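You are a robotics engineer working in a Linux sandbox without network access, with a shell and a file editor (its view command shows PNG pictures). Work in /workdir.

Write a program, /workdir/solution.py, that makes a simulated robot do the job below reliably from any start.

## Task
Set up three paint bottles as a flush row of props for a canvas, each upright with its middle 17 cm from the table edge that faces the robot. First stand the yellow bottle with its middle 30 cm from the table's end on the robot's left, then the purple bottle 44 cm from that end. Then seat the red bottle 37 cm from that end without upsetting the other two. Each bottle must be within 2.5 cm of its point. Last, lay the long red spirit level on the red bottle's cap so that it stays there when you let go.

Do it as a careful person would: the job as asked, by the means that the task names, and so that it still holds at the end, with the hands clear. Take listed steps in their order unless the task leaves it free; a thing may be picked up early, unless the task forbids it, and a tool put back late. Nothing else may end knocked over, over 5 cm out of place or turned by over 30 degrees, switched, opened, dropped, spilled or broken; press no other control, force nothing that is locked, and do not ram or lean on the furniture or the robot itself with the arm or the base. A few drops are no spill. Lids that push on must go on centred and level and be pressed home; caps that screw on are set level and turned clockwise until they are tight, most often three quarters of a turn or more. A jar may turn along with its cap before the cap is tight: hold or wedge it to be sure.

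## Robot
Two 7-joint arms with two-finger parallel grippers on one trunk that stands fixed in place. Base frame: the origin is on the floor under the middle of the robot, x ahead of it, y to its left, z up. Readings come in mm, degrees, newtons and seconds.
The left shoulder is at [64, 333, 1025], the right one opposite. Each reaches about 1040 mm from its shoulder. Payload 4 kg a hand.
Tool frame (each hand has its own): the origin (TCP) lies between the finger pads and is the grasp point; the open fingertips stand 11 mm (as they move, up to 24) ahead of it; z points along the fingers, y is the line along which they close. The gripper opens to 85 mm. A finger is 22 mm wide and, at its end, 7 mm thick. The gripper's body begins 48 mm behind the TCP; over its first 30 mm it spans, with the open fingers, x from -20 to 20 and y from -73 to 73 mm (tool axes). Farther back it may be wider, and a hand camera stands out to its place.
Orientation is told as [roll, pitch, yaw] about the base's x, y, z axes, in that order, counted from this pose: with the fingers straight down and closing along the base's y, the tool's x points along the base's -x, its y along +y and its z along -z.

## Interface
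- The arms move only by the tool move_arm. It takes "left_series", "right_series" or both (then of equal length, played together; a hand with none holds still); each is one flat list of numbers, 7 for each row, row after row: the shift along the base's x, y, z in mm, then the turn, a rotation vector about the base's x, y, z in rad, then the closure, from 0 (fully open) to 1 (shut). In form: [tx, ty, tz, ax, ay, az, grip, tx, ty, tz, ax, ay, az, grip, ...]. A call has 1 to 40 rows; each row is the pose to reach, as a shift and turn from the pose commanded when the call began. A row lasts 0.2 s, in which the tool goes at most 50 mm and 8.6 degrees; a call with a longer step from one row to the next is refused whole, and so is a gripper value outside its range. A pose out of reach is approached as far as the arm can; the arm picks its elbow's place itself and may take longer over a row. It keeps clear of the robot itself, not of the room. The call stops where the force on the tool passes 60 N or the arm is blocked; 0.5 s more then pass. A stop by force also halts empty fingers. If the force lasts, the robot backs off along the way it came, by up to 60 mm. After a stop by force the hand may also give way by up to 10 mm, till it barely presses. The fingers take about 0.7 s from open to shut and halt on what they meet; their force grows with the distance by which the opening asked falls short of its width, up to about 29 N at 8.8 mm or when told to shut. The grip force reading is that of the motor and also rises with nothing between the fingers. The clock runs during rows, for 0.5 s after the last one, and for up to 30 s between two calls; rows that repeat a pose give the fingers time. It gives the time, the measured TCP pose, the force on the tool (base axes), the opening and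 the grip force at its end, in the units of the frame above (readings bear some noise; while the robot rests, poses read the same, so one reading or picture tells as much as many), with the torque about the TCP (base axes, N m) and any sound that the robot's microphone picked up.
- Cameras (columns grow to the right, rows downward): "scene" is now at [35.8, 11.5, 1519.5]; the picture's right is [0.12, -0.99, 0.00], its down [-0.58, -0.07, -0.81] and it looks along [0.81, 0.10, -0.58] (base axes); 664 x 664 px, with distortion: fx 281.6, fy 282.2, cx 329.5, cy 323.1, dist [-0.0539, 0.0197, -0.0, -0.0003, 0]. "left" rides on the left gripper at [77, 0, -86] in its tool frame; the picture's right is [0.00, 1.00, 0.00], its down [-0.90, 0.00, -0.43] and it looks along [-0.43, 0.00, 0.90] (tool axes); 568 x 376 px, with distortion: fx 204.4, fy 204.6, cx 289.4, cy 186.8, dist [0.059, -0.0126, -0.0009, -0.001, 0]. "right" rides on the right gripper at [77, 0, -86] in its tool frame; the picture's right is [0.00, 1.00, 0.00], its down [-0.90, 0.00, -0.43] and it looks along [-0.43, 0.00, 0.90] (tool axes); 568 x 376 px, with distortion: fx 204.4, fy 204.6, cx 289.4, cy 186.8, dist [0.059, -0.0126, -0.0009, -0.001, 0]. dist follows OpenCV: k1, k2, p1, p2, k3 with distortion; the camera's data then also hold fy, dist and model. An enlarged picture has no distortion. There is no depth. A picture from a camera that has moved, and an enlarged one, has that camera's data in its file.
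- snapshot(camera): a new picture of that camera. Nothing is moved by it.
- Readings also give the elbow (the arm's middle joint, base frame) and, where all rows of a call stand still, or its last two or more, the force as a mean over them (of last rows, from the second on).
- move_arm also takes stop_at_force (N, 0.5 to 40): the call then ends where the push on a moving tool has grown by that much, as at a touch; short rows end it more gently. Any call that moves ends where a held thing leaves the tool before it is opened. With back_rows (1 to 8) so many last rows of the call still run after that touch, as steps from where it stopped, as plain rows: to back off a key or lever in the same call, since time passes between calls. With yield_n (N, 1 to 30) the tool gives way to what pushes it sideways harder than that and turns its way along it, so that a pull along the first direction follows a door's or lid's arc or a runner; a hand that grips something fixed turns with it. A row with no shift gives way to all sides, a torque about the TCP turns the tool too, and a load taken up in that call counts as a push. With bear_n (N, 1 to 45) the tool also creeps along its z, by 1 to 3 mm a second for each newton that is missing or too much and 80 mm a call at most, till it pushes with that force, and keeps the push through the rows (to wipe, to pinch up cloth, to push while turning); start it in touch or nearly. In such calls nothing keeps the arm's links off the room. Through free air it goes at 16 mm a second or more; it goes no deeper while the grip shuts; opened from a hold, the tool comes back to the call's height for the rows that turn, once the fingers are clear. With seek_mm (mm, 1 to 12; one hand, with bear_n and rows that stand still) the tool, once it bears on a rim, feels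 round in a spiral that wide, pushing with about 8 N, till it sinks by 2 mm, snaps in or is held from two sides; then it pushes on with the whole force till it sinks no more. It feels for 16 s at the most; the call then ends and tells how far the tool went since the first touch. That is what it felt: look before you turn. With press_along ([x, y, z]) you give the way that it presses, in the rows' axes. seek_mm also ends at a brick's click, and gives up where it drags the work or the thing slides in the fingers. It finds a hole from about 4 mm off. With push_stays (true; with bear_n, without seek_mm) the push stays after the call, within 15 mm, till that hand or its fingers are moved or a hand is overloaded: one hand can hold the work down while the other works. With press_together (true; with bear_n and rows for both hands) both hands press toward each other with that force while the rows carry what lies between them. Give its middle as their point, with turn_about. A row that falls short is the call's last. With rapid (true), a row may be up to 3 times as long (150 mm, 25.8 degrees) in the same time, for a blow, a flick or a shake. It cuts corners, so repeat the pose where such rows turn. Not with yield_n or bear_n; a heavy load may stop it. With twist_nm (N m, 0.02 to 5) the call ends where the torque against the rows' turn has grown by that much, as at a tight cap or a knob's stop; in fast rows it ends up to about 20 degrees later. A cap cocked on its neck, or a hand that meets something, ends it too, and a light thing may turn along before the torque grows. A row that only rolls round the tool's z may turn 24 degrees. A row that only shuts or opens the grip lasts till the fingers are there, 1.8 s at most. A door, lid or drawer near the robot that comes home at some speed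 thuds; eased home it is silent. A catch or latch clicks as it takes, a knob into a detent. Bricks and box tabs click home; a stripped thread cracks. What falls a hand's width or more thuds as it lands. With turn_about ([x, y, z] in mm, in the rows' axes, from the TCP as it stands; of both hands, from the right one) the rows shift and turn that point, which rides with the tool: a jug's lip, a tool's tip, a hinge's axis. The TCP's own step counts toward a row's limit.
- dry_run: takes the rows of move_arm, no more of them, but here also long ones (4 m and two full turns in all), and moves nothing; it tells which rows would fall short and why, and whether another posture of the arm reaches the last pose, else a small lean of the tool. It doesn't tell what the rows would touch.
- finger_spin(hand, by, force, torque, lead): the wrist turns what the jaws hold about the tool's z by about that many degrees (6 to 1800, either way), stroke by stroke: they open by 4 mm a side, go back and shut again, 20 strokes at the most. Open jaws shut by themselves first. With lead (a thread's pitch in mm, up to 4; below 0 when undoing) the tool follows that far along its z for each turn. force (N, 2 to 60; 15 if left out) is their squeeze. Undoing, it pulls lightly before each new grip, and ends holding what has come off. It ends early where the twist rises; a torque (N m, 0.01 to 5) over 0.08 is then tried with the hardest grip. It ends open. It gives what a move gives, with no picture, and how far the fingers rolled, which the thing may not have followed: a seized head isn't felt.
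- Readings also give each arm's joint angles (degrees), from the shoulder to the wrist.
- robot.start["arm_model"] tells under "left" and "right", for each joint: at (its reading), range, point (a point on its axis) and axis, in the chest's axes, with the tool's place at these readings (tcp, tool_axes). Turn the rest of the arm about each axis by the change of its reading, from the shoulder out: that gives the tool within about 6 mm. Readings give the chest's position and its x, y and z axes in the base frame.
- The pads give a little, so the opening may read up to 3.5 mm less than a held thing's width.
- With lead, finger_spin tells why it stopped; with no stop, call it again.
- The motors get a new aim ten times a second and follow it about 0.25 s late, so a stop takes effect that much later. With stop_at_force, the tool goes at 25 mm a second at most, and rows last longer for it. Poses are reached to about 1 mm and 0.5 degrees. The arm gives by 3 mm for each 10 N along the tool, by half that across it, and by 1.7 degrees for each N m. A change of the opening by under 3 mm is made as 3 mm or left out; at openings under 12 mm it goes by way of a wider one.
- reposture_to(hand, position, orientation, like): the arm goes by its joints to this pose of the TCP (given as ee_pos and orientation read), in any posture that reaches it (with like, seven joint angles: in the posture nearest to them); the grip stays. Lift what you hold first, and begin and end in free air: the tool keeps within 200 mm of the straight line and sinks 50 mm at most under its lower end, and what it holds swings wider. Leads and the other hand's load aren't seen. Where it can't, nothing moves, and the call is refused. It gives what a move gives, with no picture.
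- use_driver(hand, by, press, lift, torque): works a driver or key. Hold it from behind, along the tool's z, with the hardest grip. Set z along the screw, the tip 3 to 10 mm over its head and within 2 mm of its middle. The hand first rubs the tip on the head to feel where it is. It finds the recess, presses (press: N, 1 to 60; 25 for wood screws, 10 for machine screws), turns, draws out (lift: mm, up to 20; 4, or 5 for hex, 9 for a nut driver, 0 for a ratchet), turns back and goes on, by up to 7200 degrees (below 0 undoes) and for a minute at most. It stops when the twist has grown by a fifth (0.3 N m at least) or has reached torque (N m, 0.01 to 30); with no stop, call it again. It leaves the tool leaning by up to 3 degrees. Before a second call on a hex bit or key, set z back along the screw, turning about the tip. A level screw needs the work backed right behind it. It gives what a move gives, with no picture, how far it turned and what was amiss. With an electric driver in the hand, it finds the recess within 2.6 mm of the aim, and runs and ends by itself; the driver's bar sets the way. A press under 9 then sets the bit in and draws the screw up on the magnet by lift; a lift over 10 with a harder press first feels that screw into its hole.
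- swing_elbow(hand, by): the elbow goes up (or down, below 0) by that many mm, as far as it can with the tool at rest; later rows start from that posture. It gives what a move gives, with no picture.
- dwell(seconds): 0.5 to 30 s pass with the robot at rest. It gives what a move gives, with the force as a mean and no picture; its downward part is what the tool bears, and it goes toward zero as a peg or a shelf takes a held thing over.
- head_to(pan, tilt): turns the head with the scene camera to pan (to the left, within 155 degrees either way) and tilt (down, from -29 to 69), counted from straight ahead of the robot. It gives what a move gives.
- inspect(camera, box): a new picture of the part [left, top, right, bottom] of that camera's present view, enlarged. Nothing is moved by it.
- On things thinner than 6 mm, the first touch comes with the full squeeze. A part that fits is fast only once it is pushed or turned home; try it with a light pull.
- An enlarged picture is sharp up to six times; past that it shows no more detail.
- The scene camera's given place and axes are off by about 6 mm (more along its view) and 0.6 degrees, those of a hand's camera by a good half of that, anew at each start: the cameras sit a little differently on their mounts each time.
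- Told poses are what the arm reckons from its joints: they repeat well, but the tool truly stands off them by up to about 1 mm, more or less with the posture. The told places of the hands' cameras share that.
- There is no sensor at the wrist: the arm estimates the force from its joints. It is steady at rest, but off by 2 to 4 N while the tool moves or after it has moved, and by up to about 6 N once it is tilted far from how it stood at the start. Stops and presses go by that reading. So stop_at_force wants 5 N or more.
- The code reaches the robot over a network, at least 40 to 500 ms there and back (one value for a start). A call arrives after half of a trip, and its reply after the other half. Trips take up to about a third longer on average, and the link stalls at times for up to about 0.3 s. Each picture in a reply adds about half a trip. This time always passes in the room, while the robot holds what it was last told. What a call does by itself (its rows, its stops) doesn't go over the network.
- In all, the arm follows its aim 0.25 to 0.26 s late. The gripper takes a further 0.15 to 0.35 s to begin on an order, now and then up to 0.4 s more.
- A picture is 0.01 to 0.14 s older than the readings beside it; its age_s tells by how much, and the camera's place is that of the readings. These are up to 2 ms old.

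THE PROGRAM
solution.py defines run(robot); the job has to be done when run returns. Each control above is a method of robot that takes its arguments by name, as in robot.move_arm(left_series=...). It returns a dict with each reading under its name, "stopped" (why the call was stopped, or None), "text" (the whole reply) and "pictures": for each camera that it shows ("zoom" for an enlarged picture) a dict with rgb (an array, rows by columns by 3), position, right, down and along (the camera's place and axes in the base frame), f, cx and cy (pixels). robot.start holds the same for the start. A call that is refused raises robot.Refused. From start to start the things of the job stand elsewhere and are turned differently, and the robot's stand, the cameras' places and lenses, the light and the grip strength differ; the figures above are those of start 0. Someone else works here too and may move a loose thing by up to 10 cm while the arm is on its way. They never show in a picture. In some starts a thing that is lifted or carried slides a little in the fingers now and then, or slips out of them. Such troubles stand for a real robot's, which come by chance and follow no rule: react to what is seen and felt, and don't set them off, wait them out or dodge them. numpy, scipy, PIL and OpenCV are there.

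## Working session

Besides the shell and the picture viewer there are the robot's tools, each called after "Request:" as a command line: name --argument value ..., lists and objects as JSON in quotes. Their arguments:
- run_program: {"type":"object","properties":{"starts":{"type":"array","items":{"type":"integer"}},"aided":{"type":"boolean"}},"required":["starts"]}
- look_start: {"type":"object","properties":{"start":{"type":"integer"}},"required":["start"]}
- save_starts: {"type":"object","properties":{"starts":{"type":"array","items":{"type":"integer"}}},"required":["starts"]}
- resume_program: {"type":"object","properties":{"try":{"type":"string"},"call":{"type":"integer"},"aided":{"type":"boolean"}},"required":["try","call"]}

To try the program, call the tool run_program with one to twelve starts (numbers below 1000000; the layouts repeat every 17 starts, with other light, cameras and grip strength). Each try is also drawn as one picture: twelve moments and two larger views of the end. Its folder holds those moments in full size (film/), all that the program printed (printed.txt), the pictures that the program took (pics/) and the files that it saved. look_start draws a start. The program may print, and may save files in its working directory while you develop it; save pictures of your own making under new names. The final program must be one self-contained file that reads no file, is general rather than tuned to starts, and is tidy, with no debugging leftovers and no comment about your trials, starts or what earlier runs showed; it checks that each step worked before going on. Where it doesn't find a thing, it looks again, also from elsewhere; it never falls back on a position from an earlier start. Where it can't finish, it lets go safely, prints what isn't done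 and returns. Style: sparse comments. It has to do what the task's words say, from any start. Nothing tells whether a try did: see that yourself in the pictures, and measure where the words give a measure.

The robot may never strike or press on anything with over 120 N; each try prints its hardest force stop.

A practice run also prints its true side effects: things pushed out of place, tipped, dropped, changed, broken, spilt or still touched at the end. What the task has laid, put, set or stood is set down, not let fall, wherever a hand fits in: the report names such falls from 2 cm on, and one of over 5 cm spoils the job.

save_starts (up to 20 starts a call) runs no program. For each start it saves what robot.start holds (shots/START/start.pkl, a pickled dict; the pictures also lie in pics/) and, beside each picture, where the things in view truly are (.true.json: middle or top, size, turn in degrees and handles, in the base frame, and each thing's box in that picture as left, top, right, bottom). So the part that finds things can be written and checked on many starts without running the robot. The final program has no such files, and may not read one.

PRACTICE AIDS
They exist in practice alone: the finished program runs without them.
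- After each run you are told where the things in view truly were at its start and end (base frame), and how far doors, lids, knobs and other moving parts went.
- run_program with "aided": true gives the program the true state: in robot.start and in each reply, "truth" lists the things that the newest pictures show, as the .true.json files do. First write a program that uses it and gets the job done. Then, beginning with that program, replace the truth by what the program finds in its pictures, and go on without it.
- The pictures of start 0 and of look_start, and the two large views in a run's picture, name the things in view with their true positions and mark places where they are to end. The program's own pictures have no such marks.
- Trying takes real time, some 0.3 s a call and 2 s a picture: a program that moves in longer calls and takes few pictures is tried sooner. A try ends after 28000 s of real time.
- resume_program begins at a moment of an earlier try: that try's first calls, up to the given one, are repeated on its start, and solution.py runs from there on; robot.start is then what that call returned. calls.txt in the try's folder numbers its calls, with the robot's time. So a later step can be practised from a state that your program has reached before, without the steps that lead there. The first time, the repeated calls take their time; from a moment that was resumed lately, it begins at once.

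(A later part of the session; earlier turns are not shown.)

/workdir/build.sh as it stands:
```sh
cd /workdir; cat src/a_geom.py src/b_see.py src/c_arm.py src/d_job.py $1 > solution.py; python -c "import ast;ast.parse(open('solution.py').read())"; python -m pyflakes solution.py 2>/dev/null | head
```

```bash
cd /workdir; sed -n 270,530p src/d_job.py
```

```text
        way_out = [pose, pose.backed(95)]
        for extra in (24, 16):
            if hand_clearance(thing.width + extra, way_out, things) > 8:
                self.arms.fingers(self.hand, min(FULL_OPENING, thing.width + extra))
                break
        self.arms.move(self.hand, way_out[-1], speed=15)

    def put(self, end, rest):
        """Set the load down with the tool at `end`, where it comes to lie at the pose `rest`, and check that."""
        name = self.load.name
        if not self.set_down(end.p[2]):
            raise Trouble(f"the {name} doesn't come to rest as it should")
        self.let_go()
        self.things[name].pose = rest
        self.arms.wait(1.0)
        if self.scene.look(self.hand, name) is None:
            self.scene.lost.add(name)

    def put_back(self):
        """Set the load down where there is room: right below, or else where it was taken."""
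        name, origin, grip, _ = self.load
        way_down = [self.tool, self.tool.raised(origin.p[2] - self.tool.p[2])]
        room = clearance(loaded_hand(self.things[name], grip), way_down, self.others(name))
        if room < 2 or not self.set_down(origin.p[2]):
            above = self.tool.raised(20)
            try:
                self.arms.move(self.hand, above, origin.raised(above.p[2] - origin.p[2]), speed=25)
            except Trouble:
                if self.arms.opening(self.hand) < 10:
                    raise
            if self.lower(origin.p[2]) is None:
                raise Trouble(f"the {name} can't be set down")
        self.let_go()

    def free_hand(self):
        """After trouble: set down what is still held, and open the fingers only on a thing that is borne."""
        self.arms.wait(1.0)
        filled = self.hand and self.arms.closure[self.hand] == 1 and self.arms.opening(self.hand) > 10
        self.arms.held_width = self.arms.opening(self.hand) if filled else None
        if self.load:
            name = self.load.name
            if filled:
                self.put_back()
            self.scene.lost.add(name)
        elif filled:
            self.arms.fingers(self.hand, self.arms.opening(self.hand) + 16)
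        self.load = None

    # Bottles

    def plan_bottle(self, name, goal, things):
        """The best move that takes a standing bottle to `goal`, or None."""
        if any(thing.distance(goal + Bottle.surface).min() < 8 for thing in things):
            return None
        foot, best = self.things[name].pose.p, (np.inf, None)
        for opening, (height, pitch), hand in itertools.product((FULL_OPENING, 66), BOTTLE_GRIPS, SIDE):
            cost = (apart(foot, shoulder(hand)) / 25 - 3 * (hand == self.hand)
                    + abs(44 - pitch) / 4 + (height - 60) / 3 + (FULL_OPENING - opening) / 1.5)
            if cost >= best[0]:
                continue
            radial = [heading_of(p - shoulder(hand)) for p in (foot, goal)]
            pick = best_bottle_grasp(hand, foot, pitch, height, opening, radial[0], 16, things)
            if cost + pick[0] >= best[0]:
                continue
            wish = self.table.heading + 7 * round((radial[1] - self.table.heading) / 14)
            put = best_bottle_grasp(hand, goal, pitch, height, Bottle.width + 7, wish, 9, things)
            if cost + pick[0] + put[0] < best[0]:
                best = (cost + pick[0] + put[0], Move(hand, opening, pick[1], put[1], BOTTLE_LIFTS))
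        return best[1]

    def free_spots(self, name, room):
        """Places on the table's front strip with `room` around them, the nearest to the bottle first."""
        spots = [self.table.point(*at) for at in itertools.product((70, 170, 270), range(130, 640, 80))]
        spots = [p for p in spots if all(thing.distance(p[None] + 30 * UP)[0] > room for thing in self.others(name))]
        return sorted(spots, key=lambda p: apart(p, self.things[name].middle))

    def plan_aside(self, name):
        """A move that stands a bottle well clear of the row and of all else, or None."""
        spots = [spot for spot in self.free_spots(name, 80) if apart(spot, self.things[name].middle) > 40
                 and all(apart(spot, bottle.middle) > 110 for bottle in self.row.values())]
        return next(filter(None, (self.plan_bottle(name, spot, self.others(name)) for spot in spots[:4])), None)

    def raise_bottle(self, name):
        """Stand a fallen bottle up; failing that, lay it nearer and turned so that the next grasp can."""
        self.park()
        bottle, things = self.things[name], self.others(name) + [self.table]
        grasps, spots = list(lying_grasps(bottle, things)), self.free_spots(name, 65)
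        standing = [Pose(spot, turn(UP, self.table.heading + a)) for spot in spots[:8] for a in (0, 30, -30, 60, -60)]
        turned = [Bottle(lying(spot + BOTTLE_RADIUS * UP, self.table.heading + a))
                  for spot in spots for a in (90, -90, 60, -60) if self.table.coordinates(spot)[0] < 200]
        for rests in (standing, [new.pose for new in turned if can_be_raised(new, things)]):
            for (hand, pick), rest in itertools.product(grasps, rests):
                end = rest @ bottle.pose.inverse() @ pick
                move, way_out = Move(hand, bottle.width + SPARE, pick, end, BOTTLE_LIFTS), [end, end.backed(95)]
                way = [self.overhead(hand, pick.backed(95)), pick.backed(95), pick, pick.raised(LIFT), end.raised(LIFT)]
                if (all(reachable(hand, pose) for pose in way_out) and twist(hand, end) < 115
                        and hand_clearance(Bottle.width + 7, way_out, things) > 4
                        and can_carry(move, bottle, things) and self.arms.can_follow(hand, way + way_out)):
                    return self.transfer(name, move)
        raise Trouble(f"the fallen {name} bottle can't be taken")

    def stand_bottle(self, name):
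        """Take a bottle to its place in the row, or first move what is in the way."""
        goal = self.table.goal(name)
        move = self.plan_bottle(name, goal, self.others(name))
        if move:
            return self.transfer(name, move)
        for other in NAMES:
            if other != name and self.plan_bottle(name, goal, self.others(name, other)):
                if self.clear_away(other):
                    return
        raise Trouble(f"no free grasp for the {name} bottle")

    # Level

    def plan_balance(self, level, cap, things):
        """The cost and the move that lay `level` across the row, with its middle on `cap`."""
        for cost, hand, pick in level_grasps(level, things, LEVEL_SHIFTS):
            for off in (0, 10, 20, 30, 40):
                move = level_move(level, hand, pick, cap, self.table.heading - SIDE[hand] * off, (LIFT,), things)
                if move:
                    return cost, move
        return np.inf, None

    def is_handy(self, level):
        """Whether `level` lies clear of the row and will be easy to take once the row stands."""
        things = [*self.row.values(), *self.others(*NAMES)]
        return (clearance(level.surface, [level.pose], things) > 15
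                and self.plan_balance(level, self.table.goal("red") + Bottle.mark, things)[0] < AWKWARD)

    def plan_shift(self):
        """A move that lays the level in a handy place near the table's front edge, or None."""
        level, things = self.things["level"], self.others("level")
        along = self.table.coordinates(level.middle)[1]
        grasps = level_grasps(level, things, LEVEL_SHIFTS + (70, -70, 110, -110, 150, -150))[:10]
        places = [(self.table.heading + 90, depth, a) for a in (np.clip(along, 250, 600), 370, 280, 480) for depth in (55, 40)]
        places += [(level.heading, 60, along + a) for a in (0, -50, 50, -100, 100, -170, 170) if 100 < along + a < 650]
        for heading, depth, along in places:
            underside = self.table.point(depth, along)
            new = Level(resting(underside, heading, 0 if level.upright else 90))
            if (apart(underside, level.middle) > 15 and clearance(new.surface, [new.pose], things) > 15
                    and self.is_handy(new)):
                for _, hand, pick in grasps:
                    lifts = (15, BOTTLE_HEIGHT + LIFT) if apart(pick.p, level.middle) < 50 else (2,)
                    put = facing(pick) + wrap(heading - facing(pick), 180)
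                    move = level_move(level, hand, pick, underside, put, lifts, things)
                    if move:
                        return move
        return None

    def straighten_level(self):
        """Tilt the hand till the held level lies level; returns it as it then hangs."""
        pose, _ = self.see_load()
        swing = np.degrees(np.arcsin(pose.axes[2, 0])) * np.sign(pose.axes[:, 0] @ self.tool.axes[:, 2])
        if abs(swing) > 4:
            self.arms.move(self.hand, Pose(self.tool.p, turn(self.tool.axes[:, 1], -swing) @ self.tool.axes), speed=12)
            pose, _ = self.see_load()
        return Level(pose)

    def balance_level(self):
        _, move = self.plan_balance(self.things["level"], self.things["red"].pose.place(Bottle.mark), self.others("level"))
        if move is None and not self.clear_away("level"):
            raise Trouble("no free grasp for the level")
        if move and self.fetch("level", move):
            level = self.straighten_level()
            if self.undone() != ["level"]:
                raise Trouble("a bottle has left the row")
            gap = self.things["red"].pose.place(Bottle.mark) - level.underside
            end = self.tool.moved(gap)
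            self.arms.move(self.hand, end.raised(-gap[2]), speed=12)
            self.put(end, level.pose.moved(gap))

    # The order of work

    def is_placed(self, name, tolerance):
        bottle = self.things[name]
        return name not in self.scene.lost and bottle.upright and apart(bottle.middle, self.table.goal(name)) < tolerance

    def level_is_up(self):
        return "level" not in self.scene.lost and self.scene.is_aloft(self.things["level"])

    def undone(self):
        if any(name not in self.things for name in NAMES):
            return [*ROW, "level"]
        tolerance = 20 if self.level_is_up() else 12
        return [name for name in ROW if not self.is_placed(name, tolerance)] + ["level"] * (not self.level_is_up())

    def can_wait(self, name):
        """Whether a thing can still be taken from where it is once the bottles before it stand."""
        if name == "level":
            return self.is_handy(self.things[name])
        earlier = [self.row[other] for other in itertools.takewhile(lambda other: other != name, ROW)]
        return self.plan_bottle(name, self.table.goal(name), earlier + self.others(*NAMES)) is not None

    def clear_away(self, name):
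        """Move a thing to where it is in nobody's way; False if there is no such move."""
        move = self.plan_shift() if name == "level" else self.plan_aside(name)
        if move:
            self.clearings += 1
            self.transfer(name, move)
        return move is not None

    def step(self):
        """Do the next thing that is due; True once all is done and seen to hold with the hands clear."""
        if not self.surveyed:
            self.survey()
        if self.scene.lost:
            self.overview()
        if self.scene.lost:
            raise Trouble("not found: " + ", ".join(sorted(self.scene.lost)))
        due, fallen = self.undone(), [name for name in ROW if not self.things[name].upright]
        if not due:
            self.overview()
            return not self.undone()
        if due[0] == "level":
            self.balance_level()
        elif self.level_is_up():
            if not self.clear_away("level"):
                raise Trouble("the level can't be taken off again")
        elif fallen:
            self.raise_bottle(fallen[0])
        elif self.clearings > 5 or not any(not self.can_wait(name) and self.clear_away(name) for name in due[1:]):
            self.stand_bottle(due[0])
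        return False

    def attempt(self, *actions):
        """Run the actions in turn; returns the last one's result, or None after trouble."""
        try:
            return [action() for action in actions][-1] or False
        except (Trouble, self.robot.Refused) as trouble:
            print("Trouble:", trouble)
            return None

    def recover(self):
        self.free_hand()
        if self.surveyed:
            self.overview()

    def do(self):
        for hand in SIDE:
            self.attempt(lambda: self.arms.unfold(hand))
        results = [False]
        while not results[-1] and len(results) < 45 and results.count(None) < 14:
            results.append(self.attempt(*[self.recover] * (results[-1] is None), self.step))
        if not results[-1]:
            self.attempt(self.free_hand, self.park)


def run(robot):
    job = Job(robot)
    job.do()
    undone = job.undone()
    print("Not done: " + ", ".join(undone) if undone else "The three bottles stand and the level lies on the red cap.")
```

```bash
cd /workdir; cat fake.py; cat ev.py ev_slip.py ev_moves.py vis.py devlib.py
```

```text
"""Kinematic stand-in for the robot with perfect sight, to exercise the planners."""
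import sys,glob,re,ast,copy,time,io,contextlib
exec(''.join(open(f'src/{n}.py').read() for n in ('a_geom','b_see','c_arm','d_job')))
np.set_printoptions(precision=0,suppress=True,linewidth=200)
TN={'yellow','purple','red','level'}
def layouts():
    out={}
    for f in sorted(glob.glob('runs/0[01][189]_*/log.txt')):
        s=int(re.search(r'start(\d+)',f)[1])%17; txt=open(f).read(); m=re.search(r'TABLE (\[.*?\]) \S+ .*?(\{.*\})',txt)
        if not m: continue
        T={}
        for n,p,yaw in re.findall(r' T (\w+) (\[.*?\]) (\S+)',txt): T.setdefault(n,(ast.literal_eval(p),float(yaw)))
        c=np.round(np.array(ast.literal_eval(m[1]))/10)*10
        out[s]=(c,T,{k:v for k,v in ast.literal_eval(m[2]).items() if k not in TN})
    return out
def world(L):
    c,T,by=L; w={}
    for n,(p,yaw) in T.items(): w[n]=Level(resting(np.array([p[0],p[1],900.]),yaw,0)) if n=='level' else Bottle(Pose([p[0],p[1],900]))
    for n,p in by.items(): w[n]=Bottle(Pose([p[0],p[1],900]))
    return Table(c,0),w
class Fake:
    class Refused(Exception): pass
    def __init__(s,table,w):
        s.table,s.w=table,w; s.tool={h:rest_pose(h) for h in SIDE}; s.op={h:85. for h in SIDE}; s.held=None; s.bad=[]; s.takes=[]; s.min=99; s.hook=None; s.dry=0; s.start=s.state()
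    def state(s,stopped=None):
        r={'stopped':stopped}
        for h in SIDE:
            r[h+'_ee_pos']=s.tool[h].p; r[h+'_orientation']=Rotation.from_matrix(s.tool[h].axes@TOOL_AT_ZERO).as_euler('xyz',degrees=True); r[h+'_gripper_width']=s.op[h]; r[h+'_joint angles']=[0]*7
        return r
    def dwell(s,seconds): return s.state()
    def reposture_to(s,hand,**k): s.tool[hand]=rest_pose(hand); return s.state()
    def rows(s,k):
        h='left' if 'left_series' in k else 'right'; t=s.tool[h]
        return h,[(Pose(t.p+r[:3],Rotation.from_rotvec(r[3:6]).as_matrix()@t.axes),r[6]) for r in np.reshape(k[h+'_series'],(-1,7))]
    def dry_run(s,**k):
        h,rows=s.rows(k); s.dry+=1
        return {'text':'ok' if all(reachable(h,p,17) for p,_ in rows) else 'fall short'}
    def move_arm(s,stop_at_force=None,**k):
        h,rows=s.rows(k)
        for pose,g in rows:
            if not reachable(h,pose,17) and np.linalg.norm(pose.backed(310).p-shoulder(h))>700: s.bad.append('reach'); return s.state()
            want=85*(1-g)
            if s.held and want>s.w[s.held[0]].width:
                t=s.w[s.held[0]]; low=t.pose.place(t.surface)[:,2].min()
                if abs(low-900)>1.5 and not(s.held[0]=='level' and abs(low-1026)<1.5 and apart(t.middle,s.w['red'].middle)<8): s.bad.append('drop')
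                s.held=None
            if g==1 and not s.held:
                n=min(s.w,key=lambda n:s.w[n].distance(pose.p[None])[0])
                if s.w[n].distance(pose.p[None])[0]<8: s.held=(n,pose.inverse()@s.w[n].pose); s.takes.append([n[0]+h[0],round(pose.p[2]-900),round(np.degrees(np.arcsin(-pose.axes[2,2]))),round(wrap(facing(pose))),0])
            s.op[h]=s.w[s.held[0]].width if s.held else want
            stop=None
            if s.held:
                t=s.w[s.held[0]]; low=(pose@s.held[1]).place(t.surface)[:,2].min()
                floor=1026 if s.held[0]=='level' and t.middle[2]>1040 and apart(t.middle,s.w['red'].middle)<14 else 900
                if low<floor-0.5:
                    pose=pose.raised(floor-low); stop='touch'
                    if not stop_at_force: s.bad.append('ram')
                t.pose=pose@s.held[1]; s.takes[-1][-1]=max(s.takes[-1][-1],round(low-900))
            others=[t for n,t in s.w.items() if not s.held or n!=s.held[0]]
            c=hand_clearance(s.op[h],[s.tool[h],pose],others+[s.table])
            if s.held: c=min(c,clearance(s.held[1].place(s.w[s.held[0]].surface),[s.tool[h],pose],[t for t in others if not(s.held[0]=='level' and t is s.w['red'] and s.w['level'].middle[2]>1040)]))
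            s.min=min(s.min,c)
            if c<0: s.bad.append('hit')
            s.tool[h]=pose
            if stop: return s.state(stop)
        return s.state()
def sync(sc,skip=None):
    for n,t in sc.robot.w.items():
        if n!=skip: sc.things[n]=copy.deepcopy(t); sc.lost.discard(n)
def _survey(s): s.scene.table=s.robot.table; s.surveyed=True; sync(s.scene)
def _over(s): s.park(); sync(s.scene)
def _look(s,hand,target=None): sync(s); return s.things.get(target)
def _see(s): sync(s.scene,s.load.name); return s.tool@s.load.grip,0
Job.survey=_survey; Job.overview=_over; Scene.look=_look; Job.see_load=_see; Scene.hand_view=lambda s,h:None
def fit_held(v,n,tool,pose): return pose
def play(table,w,hook=None):
    r=Fake(table,w); j=Job(r); out=io.StringIO(); t0=time.process_time()
    if hook:
        st=j.step
        def step(): hook(j,r); return st()
        j.step=step
    with contextlib.redirect_stdout(out): j.do()
    ok=all(w[n].upright and apart(w[n].middle,table.goal(n))<13 for n in ROW) and w['level'].middle[2]>1030
    return ok,sorted(set(r.bad)),round(r.min,1),r.takes,sorted(set(out.getvalue().split('\n'))-{''}),round(time.process_time()-t0,1),r.dry
def free(w,n,t,table,gap=8):
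    return clearance(t.surface,[t.pose],[o for k,o in w.items() if k!=n])>gap and min(table.coordinates(t.middle))>30
def case(a):
    mode,s,seed=a; rng=np.random.default_rng(seed*100+s); table,w=world(LAY[s]); info=[]
    when=rng.integers(4); n=['yellow','purple','red','level'][when]
    if mode=='any': when=rng.integers(4)
    def hook(j,r):
        if info or (j.surveyed and 4-len(j.undone()) or 0)<when: return
        for _ in range(200):
            t=copy.deepcopy(w[n]); d=direction(rng.uniform(0,360))*rng.uniform(30,100)
            if mode=='fall':
                if n=='level': t=Level(resting(t.underside+d,t.heading+rng.uniform(-40,40),rng.choice([0,90])))
                else:
                    p=t.pose.p+rng.uniform(0,0.8)*(table.goal(n)-t.pose.p); hd=heading_of(d); t=Bottle(lying(p+d+24.5*UP,hd))
            else: t.pose=t.pose.moved(d)
            if free(w,n,t,table): break
        w[n].pose=t.pose; info.append((n,int(when),np.round(t.middle[:2]).tolist(),round(t.heading if n=='level' else heading_of(t.pose.axes[:,2])),t.upright))
        if j.surveyed: sync(j.scene)
    return a,info,play(table,w,None if mode=='plain' else hook)
LAY=layouts()
if __name__=='__main__':
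    import multiprocessing as mp
    mode=sys.argv[1]; N=int(sys.argv[2]); v=len(sys.argv)>3; n=good=0
    with mp.Pool() as p:
        for a,info,r in p.imap(case,[(mode,s,k) for k in range(N) for s in sorted(LAY)]):
            n+=1; good+=r[0] and not r[1]
            if v or not r[0] or r[1] or r[4]: print(a,info,*[x if k!=3 else x[:8] for k,x in enumerate(r)],flush=True)
    print(good,'of',n)
import sys,glob,pickle,time,collections
exec(open('src/a_geom.py').read()+open('src/b_see.py').read())
np.set_printoptions(precision=1,suppress=True,linewidth=200)
def mk(d):
    cov=[Pose(*d['tool']).place(p) for p in hand_parts(d['opening'])[:8]] if d['cam']!='zoom' else []
    p=d['pic']; o=d.get('offsets',{}).get(d['cam'])
    if o: p=dict(p,position=p['position']+d['tool'][1]@np.median(o,axis=0))
    return View(p,0.01,cov)
def true_table(run):
    d=pickle.load(open(sorted(glob.glob(run+'/v*look*.pkl')+glob.glob(run+'/v*survey*.pkl'))[0],'rb')); return Table(*d['table'])
def load(f): return pickle.load(open(f,'rb'))
import glob,re,ast,numpy as np,sys,collections
tot=collections.Counter()
for f in sorted(sum((glob.glob(a+'/log.txt') for a in sys.argv[1:]),[])):
    last={}; tcp=None; cur=None; out=[]; L=open(f).read().split('\n')
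    for i,l in enumerate(L):
        m=re.match(r'\s+T (\w+) (\[.*?\]) (\S+) (\S+)',l)
        if m: last[m[1]]=(np.array(ast.literal_eval(m[2])),float(m[4]))
        elif l.startswith('>> take'): cur=dict(name=l.split("'")[1],h=tcp[2]-900,rel=None,tr=[])
        elif l and l[0].isdigit():
            if cur and cur['name'] in last and 'w' in cur:
                rel=last[cur['name']][0]-tcp; r=(np.hypot(*rel[:2]),rel[2])
                if cur['rel'] is None: cur['rel']=r
                cur['tr'].append((round(r[1]-cur['rel'][1]),round(r[0]-cur['rel'][0]),last[cur['name']][1],round(tcp[2]-900-cur['h']),cur['w']))
            mm=re.search(r'\[.*?\]',l)
            if mm:
                tcp=np.array(ast.literal_eval(mm[0])); w=float(re.search(r' w (\S+)',l)[1])
                if cur:
                    if 'w' in cur and (w>cur['w0']+4 or 'dwell' in l and w<5):
                        tr=cur['tr']; big=max(abs(t[0]) for t in tr) if tr else 0
                        key=(cur['name']=='level',round(cur['h']/8)*8); tot[key+('n',)]+=1
                        if big>5:
                            tot[key+('slip',)]+=1
                            u=[t for k,t in enumerate(tr) if k==0 or abs(t[0]-tr[k-1][0])>2]
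                            print(f[5:-8],cur['name'],'h',round(cur['h']),u)
                        cur=None
                    else: cur.setdefault('w0',w); cur['w']=w
print(sorted(tot.items()))
import glob,re,ast,numpy as np,sys
for f in sorted(glob.glob(sys.argv[1]+'/log.txt')):
    last={}; tcp=None; line=''
    for l in open(f):
        m=re.match(r'\s+T (\w+) (\[.*?\]) (\S+) (\S+)',l)
        if m:
            p=np.array(ast.literal_eval(m[2]))
            if m[1] in last and np.linalg.norm(p-last[m[1]])>8 and np.linalg.norm(p-tcp)>70: print(f,m[1],last[m[1]],p,m[4],'|',line[:110])
            last[m[1]]=p
        elif l[0].isdigit() and "[" in l:
            line=l; tcp=np.array(ast.literal_eval(re.search(r'\[.*?\]',l)[0]))
from ev import *
import ov
def layers(v):
    L=v.layers
    im=np.full(L.shape[:2]+(3,),200.0)*L[...,6:7]
    cols=[(0,0,0),(255,220,0),(170,0,255),(255,0,0),(0,200,255),(0,255,0)]
    for k,c in enumerate(cols): im=im*(1-L[...,k:k+1])+L[...,k:k+1]*np.array(c)
    return im.astype(np.uint8)
def raw(d):
    p=d['pic']; rgb=np.asarray(p['rgb'])
    if 'dist' in p:
        K=np.array([[p['f'],0,p['cx']],[0,p.get('fy',p['f']),p['cy']],[0,0,1]]); rgb=cv2.undistort(rgb,K,np.array(p['dist'],float))
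    return rgb.copy()
if __name__=='__main__':
    ims=[]
    for f in sys.argv[2:]:
        d=load(f); v=mk(d); a,b=raw(d),layers(v)
        if d['cam']=='zoom':
            h=a.shape[0]; a,b=[i[int(h*.18):int(h*.72),int(h*.05):int(h*.95)] for i in (a,b)]
        ims+=[a,b]
    ov.mont(ims,2,sys.argv[1]); print(ims[0].shape)
import numpy as np, time
from scipy.spatial.transform import Rotation as Rot
R0=np.diag([-1.,1,-1])
def pose(r,h):
    return np.array(r[h+'_ee_pos'],float), Rot.from_euler('xyz',r[h+'_orientation'],degrees=True).as_matrix()@R0
def euler(R):
    return [float(v) for v in Rot.from_matrix(R@R0).as_euler('xyz',degrees=True)]
def tool(head,pitch):
    a,t=np.radians([head,pitch])
    z=np.array([np.cos(a)*np.cos(t),np.sin(a)*np.cos(t),-np.sin(t)])
    y=np.array([np.sin(a),-np.cos(a),0])
    return np.column_stack([np.cross(y,z),y,z])
def rows(r,h,p,R,g,n=None):
    p0,Q=pose(r,h)
    d=np.array(p)-p0; w=Rot.from_matrix(R@Q.T).as_rotvec()
    n=n or int(max(1,np.ceil(np.linalg.norm(d)/40),np.ceil(np.degrees(np.linalg.norm(w))/8)))
    return [float(v) for k in range(1,n+1) for v in [*(d*k/n),*(w*k/n),g]]
def show(r,h):
    print(r['clock'],r['stopped'],r[h+'_ee_pos'],r[h+'_orientation'],r[h+'_joint angles'],r[h+'_gripper_width'],r[h+'_ft_force'])
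```

```bash
cd /workdir; pkill -f fake.py; sh build.sh src/z_dev.py; wc -l solution.py
```

```text
1338 solution.py
```

Request:
run_program --starts '[30,31,21,32,33,35,37,40]' --aided true

```text
start 30: the program ran to its end; ended at 1202 s after 661 calls; force stops 0; side effects: bottle red tipped; picture: runs/012_start30/film.png
truly, at the start (base frame, mm): yellow paint bottle middle [682.0, 220.0, 961.0], turned -90.0 degrees; island front edge top [605.0, -360.0, 900.0], turned -90.0 degrees; violet paint bottle middle [696.0, -139.0, 961.0], turned -164.0 degrees; red paint bottle middle [906.0, 66.0, 961.0], turned 83.0 degrees; spirit level middle [572.0, 0.0, 926.0], turned -90.0 degrees; lid middle [906.0, 66.0, 1018.0], turned 83.0 degrees; lid middle [696.0, -139.0, 1018.0], turned -164.0 degrees
truly, at the end (base frame, mm): yellow paint bottle middle [651.0, 80.0, 961.0], turned -94.0 degrees; island front edge top [605.0, -360.0, 900.0], turned -90.0 degrees; violet paint bottle middle [644.0, -100.0, 961.0], turned -129.0 degrees; red paint bottle middle [773.0, 234.0, 924.0], turned -99.0 degrees; spirit level middle [516.0, -46.0, 911.0], turned -179.0 degrees; lid middle [829.0, 224.0, 924.0], turned -99.0 degrees; green rag middle [814.0, -704.0, 1007.0], its own corners [[902.0, -690.0, 911.0], [722.0, -707.0, 922.0], [739.0, -708.0, 962.0], [868.0, -733.0, 988.0]], 10% lying open
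truly, parts that move: left island drawer slides from 0 (shut) to 400 (open) mm: 0 at the start, 0 to 0 on the way, 0 at the end
Trouble: the arm can't reach a pose
Trouble: not found: red
Trouble: not found: red
Trouble: not found: red
Trouble: not found: red
Trouble: not found: red
Trouble: not found: red
Trouble: not found: red
Trouble: not found: red
Trouble: not found: red
Trouble: not found: red
Trouble: not found: red
Trouble: not found: red
Trouble: not found: red
Not done: purple, red, level

start 31: the program ran to its end; ended at 190 s after 101 calls; force stops 0; side effects: none; picture: runs/012_start31/film.png
truly, at the start (base frame, mm): yellow paint bottle middle [598.0, 220.0, 961.0], turned -90.0 degrees; island front edge top [605.0, -360.0, 900.0], turned -90.0 degrees; violet paint bottle middle [597.0, -166.0, 961.0], turned 42.0 degrees; red paint bottle middle [815.0, -43.0, 961.0], turned 16.0 degrees; spirit level middle [512.0, 89.0, 926.0], turned 87.0 degrees; lid middle [815.0, -43.0, 1018.0], turned 16.0 degrees; lid middle [597.0, -166.0, 1018.0], turned 42.0 degrees; lid middle [698.0, -320.0, 1018.0], turned -90.0 degrees; green paint bottle middle [698.0, -320.0, 961.0], turned -90.0 degrees
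truly, at the end (base frame, mm): yellow paint bottle middle [647.0, 76.0, 961.0], turned -91.0 degrees; island front edge top [605.0, -360.0, 900.0], turned -90.0 degrees; violet paint bottle middle [648.0, -76.0, 961.0], turned 39.0 degrees; red paint bottle middle [647.0, -1.0, 961.0], turned -17.0 degrees; spirit level middle [648.0, -2.0, 1052.0], turned 0.0 degrees; lid middle [647.0, -1.0, 1018.0], turned -17.0 degrees; lid middle [698.0, -320.0, 1018.0], turned -90.0 degrees; green rag middle [814.0, -704.0, 1007.0], its own corners [[902.0, -690.0, 911.0], [722.0, -707.0, 922.0], [739.0, -708.0, 962.0], [868.0, -733.0, 988.0]], 10% lying open
truly, parts that move: left island drawer slides from 0 (shut) to 400 (open) mm: 0 at the start, 0 to 0 on the way, 0 at the end
The three bottles stand and the level lies on the red cap.

start 21: the program ran to its end; ended at 217 s after 103 calls; force stops 0; side effects: none; picture: runs/012_start21/film.png
truly, at the start (base frame, mm): yellow paint bottle middle [744.0, 220.0, 961.0], turned -90.0 degrees; island front edge top [655.0, -360.0, 900.0], turned -90.0 degrees; violet paint bottle middle [680.0, -181.0, 961.0], turned -122.0 degrees; red paint bottle middle [868.0, 6.0, 961.0], turned -37.0 degrees; spirit level middle [746.0, 144.0, 926.0], turned 0.0 degrees; lid middle [868.0, 6.0, 1018.0], turned -37.0 degrees; lid middle [680.0, -181.0, 1018.0], turned -122.0 degrees; lid middle [744.0, 220.0, 1018.0], turned -90.0 degrees
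truly, at the end (base frame, mm): yellow paint bottle middle [700.0, 77.0, 961.0], turned -94.0 degrees; island front edge top [655.0, -360.0, 900.0], turned -90.0 degrees; violet paint bottle middle [699.0, -72.0, 961.0], turned -121.0 degrees; red paint bottle middle [699.0, 1.0, 961.0], turned -59.0 degrees; spirit level middle [702.0, 1.0, 1052.0], turned -10.0 degrees; lid middle [699.0, 1.0, 1018.0], turned -59.0 degrees
truly, parts that move: left island drawer slides from 0 (shut) to 400 (open) mm: 0 at the start, 0 to 0 on the way, 0 at the end
The three bottles stand and the level lies on the red cap.

start 32: the program ran to its end; ended at 273 s after 140 calls; force stops 0; side effects: none; picture: runs/012_start32/film.png
truly, at the start (base frame, mm): yellow paint bottle middle [562.0, 270.0, 961.0], turned -90.0 degrees; island front edge top [555.0, -310.0, 900.0], turned -90.0 degrees; violet paint bottle middle [633.0, -115.0, 961.0], turned -103.0 degrees; red paint bottle middle [742.0, 54.0, 961.0], turned -116.0 degrees; spirit level middle [491.0, -39.0, 926.0], turned 96.0 degrees; lid middle [742.0, 54.0, 1018.0], turned -116.0 degrees; lid middle [562.0, 270.0, 1018.0], turned -90.0 degrees; lid middle [633.0, -115.0, 1018.0], turned -103.0 degrees; lid middle [662.0, -270.0, 1018.0], turned -90.0 degrees; lid middle [727.0, 370.0, 1018.0], turned -47.0 degrees; plastic cup middle [722.0, 272.0, 947.0], turned -90.0 degrees; green paint bottle middle [662.0, -270.0, 961.0], turned -90.0 degrees; blue paint bottle middle [727.0, 370.0, 961.0], turned -47.0 degrees
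truly, at the end (base frame, mm): yellow paint bottle middle [598.0, 126.0, 961.0], turned -77.0 degrees; island front edge top [555.0, -310.0, 900.0], turned -90.0 degrees; violet paint bottle middle [598.0, -26.0, 961.0], turned -109.0 degrees; red paint bottle middle [597.0, 50.0, 961.0], turned -112.0 degrees; spirit level middle [601.0, 50.0, 1052.0], turned 179.0 degrees; lid middle [597.0, 50.0, 1018.0], turned -112.0 degrees; green rag middle [764.0, -654.0, 1007.0], its own corners [[852.0, -640.0, 911.0], [672.0, -657.0, 922.0], [689.0, -658.0, 962.0], [818.0, -683.0, 988.0]], 10% lying open; lid middle [727.0, 370.0, 1018.0], turned -47.0 degrees; rag box flap middle [821.0, -737.0, 1112.0], turned to 0.0 degrees (shut 0.0, open 88.0); cardboard rag box middle [760.0, -737.0, 986.0], turned -90.0 degrees; lid middle [662.0, -270.0, 1018.0], turned -90.0 degrees; used large cup middle [806.0, -530.0, 960.0], turned -90.0 degrees; blue paint bottle middle [727.0, 370.0, 961.0], turned -47.0 degrees
truly, parts that move: rag box flap turns from 0 (shut) to 88 (open) degrees: 0 at the start, 0 to 0 on the way, 0 at the end; left island drawer slides from 0 (shut) to 400 (open) mm: 0 at the start, 0 to 0 on the way, 0 at the end
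Trouble: no free grasp for the level
Trouble: no free grasp for the level
Trouble: no free grasp for the level
Trouble: no free grasp for the level
Trouble: no free grasp for the level
Trouble: no free grasp for the level
Trouble: no free grasp for the level
Trouble: no free grasp for the level
Trouble: no free grasp for the level
Trouble: no free grasp for the level
Trouble: no free grasp for the level
Trouble: no free grasp for the level
Trouble: no free grasp for the level
Trouble: no free grasp for the level
Not done: level

start 33: the program ran to its end; ended at 316 s after 161 calls; force stops 0; side effects: none; picture: runs/012_start33/film.png
truly, at the start (base frame, mm): yellow paint bottle middle [708.0, 220.0, 961.0], turned -90.0 degrees; island front edge top [605.0, -360.0, 900.0], turned -90.0 degrees; violet paint bottle middle [671.0, -292.0, 961.0], turned -15.0 degrees; red paint bottle middle [911.0, -13.0, 961.0], turned -160.0 degrees; spirit level middle [598.0, 0.0, 926.0], turned -90.0 degrees; lid middle [911.0, -13.0, 1018.0], turned -160.0 degrees; lid middle [671.0, -292.0, 1018.0], turned -15.0 degrees
truly, at the end (base frame, mm): yellow paint bottle middle [649.0, 76.0, 961.0], turned -90.0 degrees; island front edge top [605.0, -360.0, 900.0], turned -90.0 degrees; violet paint bottle middle [650.0, -75.0, 961.0], turned -4.0 degrees; red paint bottle middle [650.0, 4.0, 961.0], turned 177.0 degrees; spirit level middle [652.0, 4.0, 1052.0], turned 0.0 degrees; lid middle [650.0, 4.0, 1018.0], turned 177.0 degrees; green rag middle [814.0, -704.0, 1007.0], its own corners [[902.0, -690.0, 911.0], [722.0, -707.0, 922.0], [739.0, -708.0, 962.0], [868.0, -733.0, 988.0]], 10% lying open
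truly, parts that move: left island drawer slides from 0 (shut) to 400 (open) mm: 0 at the start, 0 to 0 on the way, 0 at the end
Trouble: no free grasp for the level
Trouble: no free grasp for the level
Trouble: no free grasp for the level
Trouble: no free grasp for the level
Trouble: no free grasp for the level
Trouble: no free grasp for the level
Trouble: no free grasp for the level
Trouble: no free grasp for the level
Trouble: no free grasp for the level
Trouble: no free grasp for the level
Trouble: no free grasp for the level
Trouble: no free grasp for the level
Trouble: no free grasp for the level
Trouble: no free grasp for the level
Not done: level

start 35: the program ran to its end; ended at 201 s after 101 calls; force stops 0; side effects: none; picture: runs/012_start35/film.png
truly, at the start (base frame, mm): yellow paint bottle middle [675.0, 270.0, 961.0], turned -90.0 degrees; violet paint bottle middle [658.0, -175.0, 961.0], turned -157.0 degrees; red paint bottle middle [875.0, -9.0, 961.0], turned 17.0 degrees; spirit level middle [561.0, -45.0, 926.0], turned -87.0 degrees; lid middle [875.0, -9.0, 1018.0], turned 17.0 degrees; lid middle [658.0, -175.0, 1018.0], turned -157.0 degrees
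truly, at the end (base frame, mm): yellow paint bottle middle [700.0, 130.0, 961.0], turned -91.0 degrees; island front edge top [655.0, -310.0, 900.0], turned -90.0 degrees; violet paint bottle middle [703.0, -23.0, 961.0], turned -155.0 degrees; red paint bottle middle [702.0, 53.0, 961.0], turned -12.0 degrees; spirit level middle [703.0, 52.0, 1052.0], turned 1.0 degrees; lid middle [702.0, 53.0, 1018.0], turned -12.0 degrees
truly, parts that move: left island drawer slides from 0 (shut) to 400 (open) mm: 0 at the start, 0 to 0 on the way, 0 at the end
The three bottles stand and the level lies on the red cap.

start 37: the program ran to its end; ended at 225 s after 101 calls; force stops 0; side effects: none; picture: runs/012_start37/film.png
truly, at the start (base frame, mm): yellow paint bottle middle [700.0, 192.0, 961.0], turned -90.0 degrees; island front edge top [655.0, -360.0, 900.0], turned -90.0 degrees; violet paint bottle middle [649.0, -238.0, 961.0], turned 44.0 degrees; red paint bottle middle [865.0, 17.0, 961.0], turned 150.0 degrees; spirit level middle [585.0, 127.0, 926.0], turned -76.0 degrees; lid middle [865.0, 17.0, 1018.0], turned 150.0 degrees; lid middle [649.0, -238.0, 1018.0], turned 44.0 degrees; lid middle [700.0, 192.0, 1018.0], turned -90.0 degrees
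truly, at the end (base frame, mm): yellow paint bottle middle [700.0, 76.0, 961.0], turned -91.0 degrees; island front edge top [655.0, -360.0, 900.0], turned -90.0 degrees; violet paint bottle middle [698.0, -74.0, 961.0], turned 49.0 degrees; red paint bottle middle [698.0, 2.0, 961.0], turned 126.0 degrees; spirit level middle [700.0, 2.0, 1052.0], turned 0.0 degrees; lid middle [698.0, 2.0, 1018.0], turned 126.0 degrees
truly, parts that move: left island drawer slides from 0 (shut) to 400 (open) mm: 0 at the start, 0 to 0 on the way, 0 at the end
The three bottles stand and the level lies on the red cap.

start 40: the program ran to its end; ended at 341 s after 193 calls; force stops 0; side effects: none; picture: runs/012_start40/film.png
truly, at the start (base frame, mm): yellow paint bottle middle [653.0, 270.0, 961.0], turned -90.0 degrees; island front edge top [555.0, -310.0, 900.0], turned -90.0 degrees; violet paint bottle middle [649.0, -206.0, 961.0], turned 93.0 degrees; red paint bottle middle [868.0, 28.0, 961.0], turned -8.0 degrees; spirit level middle [493.0, 251.0, 926.0], turned -78.0 degrees; lid middle [868.0, 28.0, 1018.0], turned -8.0 degrees; lid middle [649.0, -206.0, 1018.0], turned 93.0 degrees
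truly, at the end (base frame, mm): yellow paint bottle middle [601.0, 128.0, 961.0], turned -90.0 degrees; island front edge top [555.0, -310.0, 900.0], turned -90.0 degrees; violet paint bottle middle [602.0, -24.0, 961.0], turned 89.0 degrees; red paint bottle middle [868.0, 28.0, 961.0], turned -8.0 degrees; spirit level middle [493.0, 251.0, 926.0], turned -78.0 degrees; lid middle [868.0, 28.0, 1018.0], turned -8.0 degrees; green rag middle [764.0, -654.0, 1007.0], its own corners [[852.0, -640.0, 911.0], [672.0, -657.0, 922.0], [689.0, -658.0, 962.0], [818.0, -683.0, 988.0]], 10% lying open; rag box flap middle [821.0, -737.0, 1112.0], turned to 0.0 degrees (shut 0.0, open 88.0); cardboard rag box middle [760.0, -737.0, 986.0], turned -90.0 degrees; used large cup middle [806.0, -530.0, 960.0], turned -90.0 degrees
truly, parts that move: rag box flap turns from 0 (shut) to 88 (open) degrees: 0 at the start, 0 to 0 on the way, 0 at the end; left island drawer slides from 0 (shut) to 400 (open) mm: 0 at the start, 0 to 0 on the way, 0 at the end
Trouble: the purple slid in the fingers
Trouble: the red isn't where it was
Trouble: the red isn't where it was
Trouble: the red isn't where it was
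Trouble: the red isn't where it was
Trouble: the red isn't where it was
Trouble: the red isn't where it was
Trouble: the red isn't where it was
Trouble: the red isn't where it was
Trouble: the red isn't where it was
Trouble: the red isn't where it was
Trouble: the red isn't where it was
Trouble: the red isn't where it was
Trouble: the red isn't where it was
Not done: red, level
```

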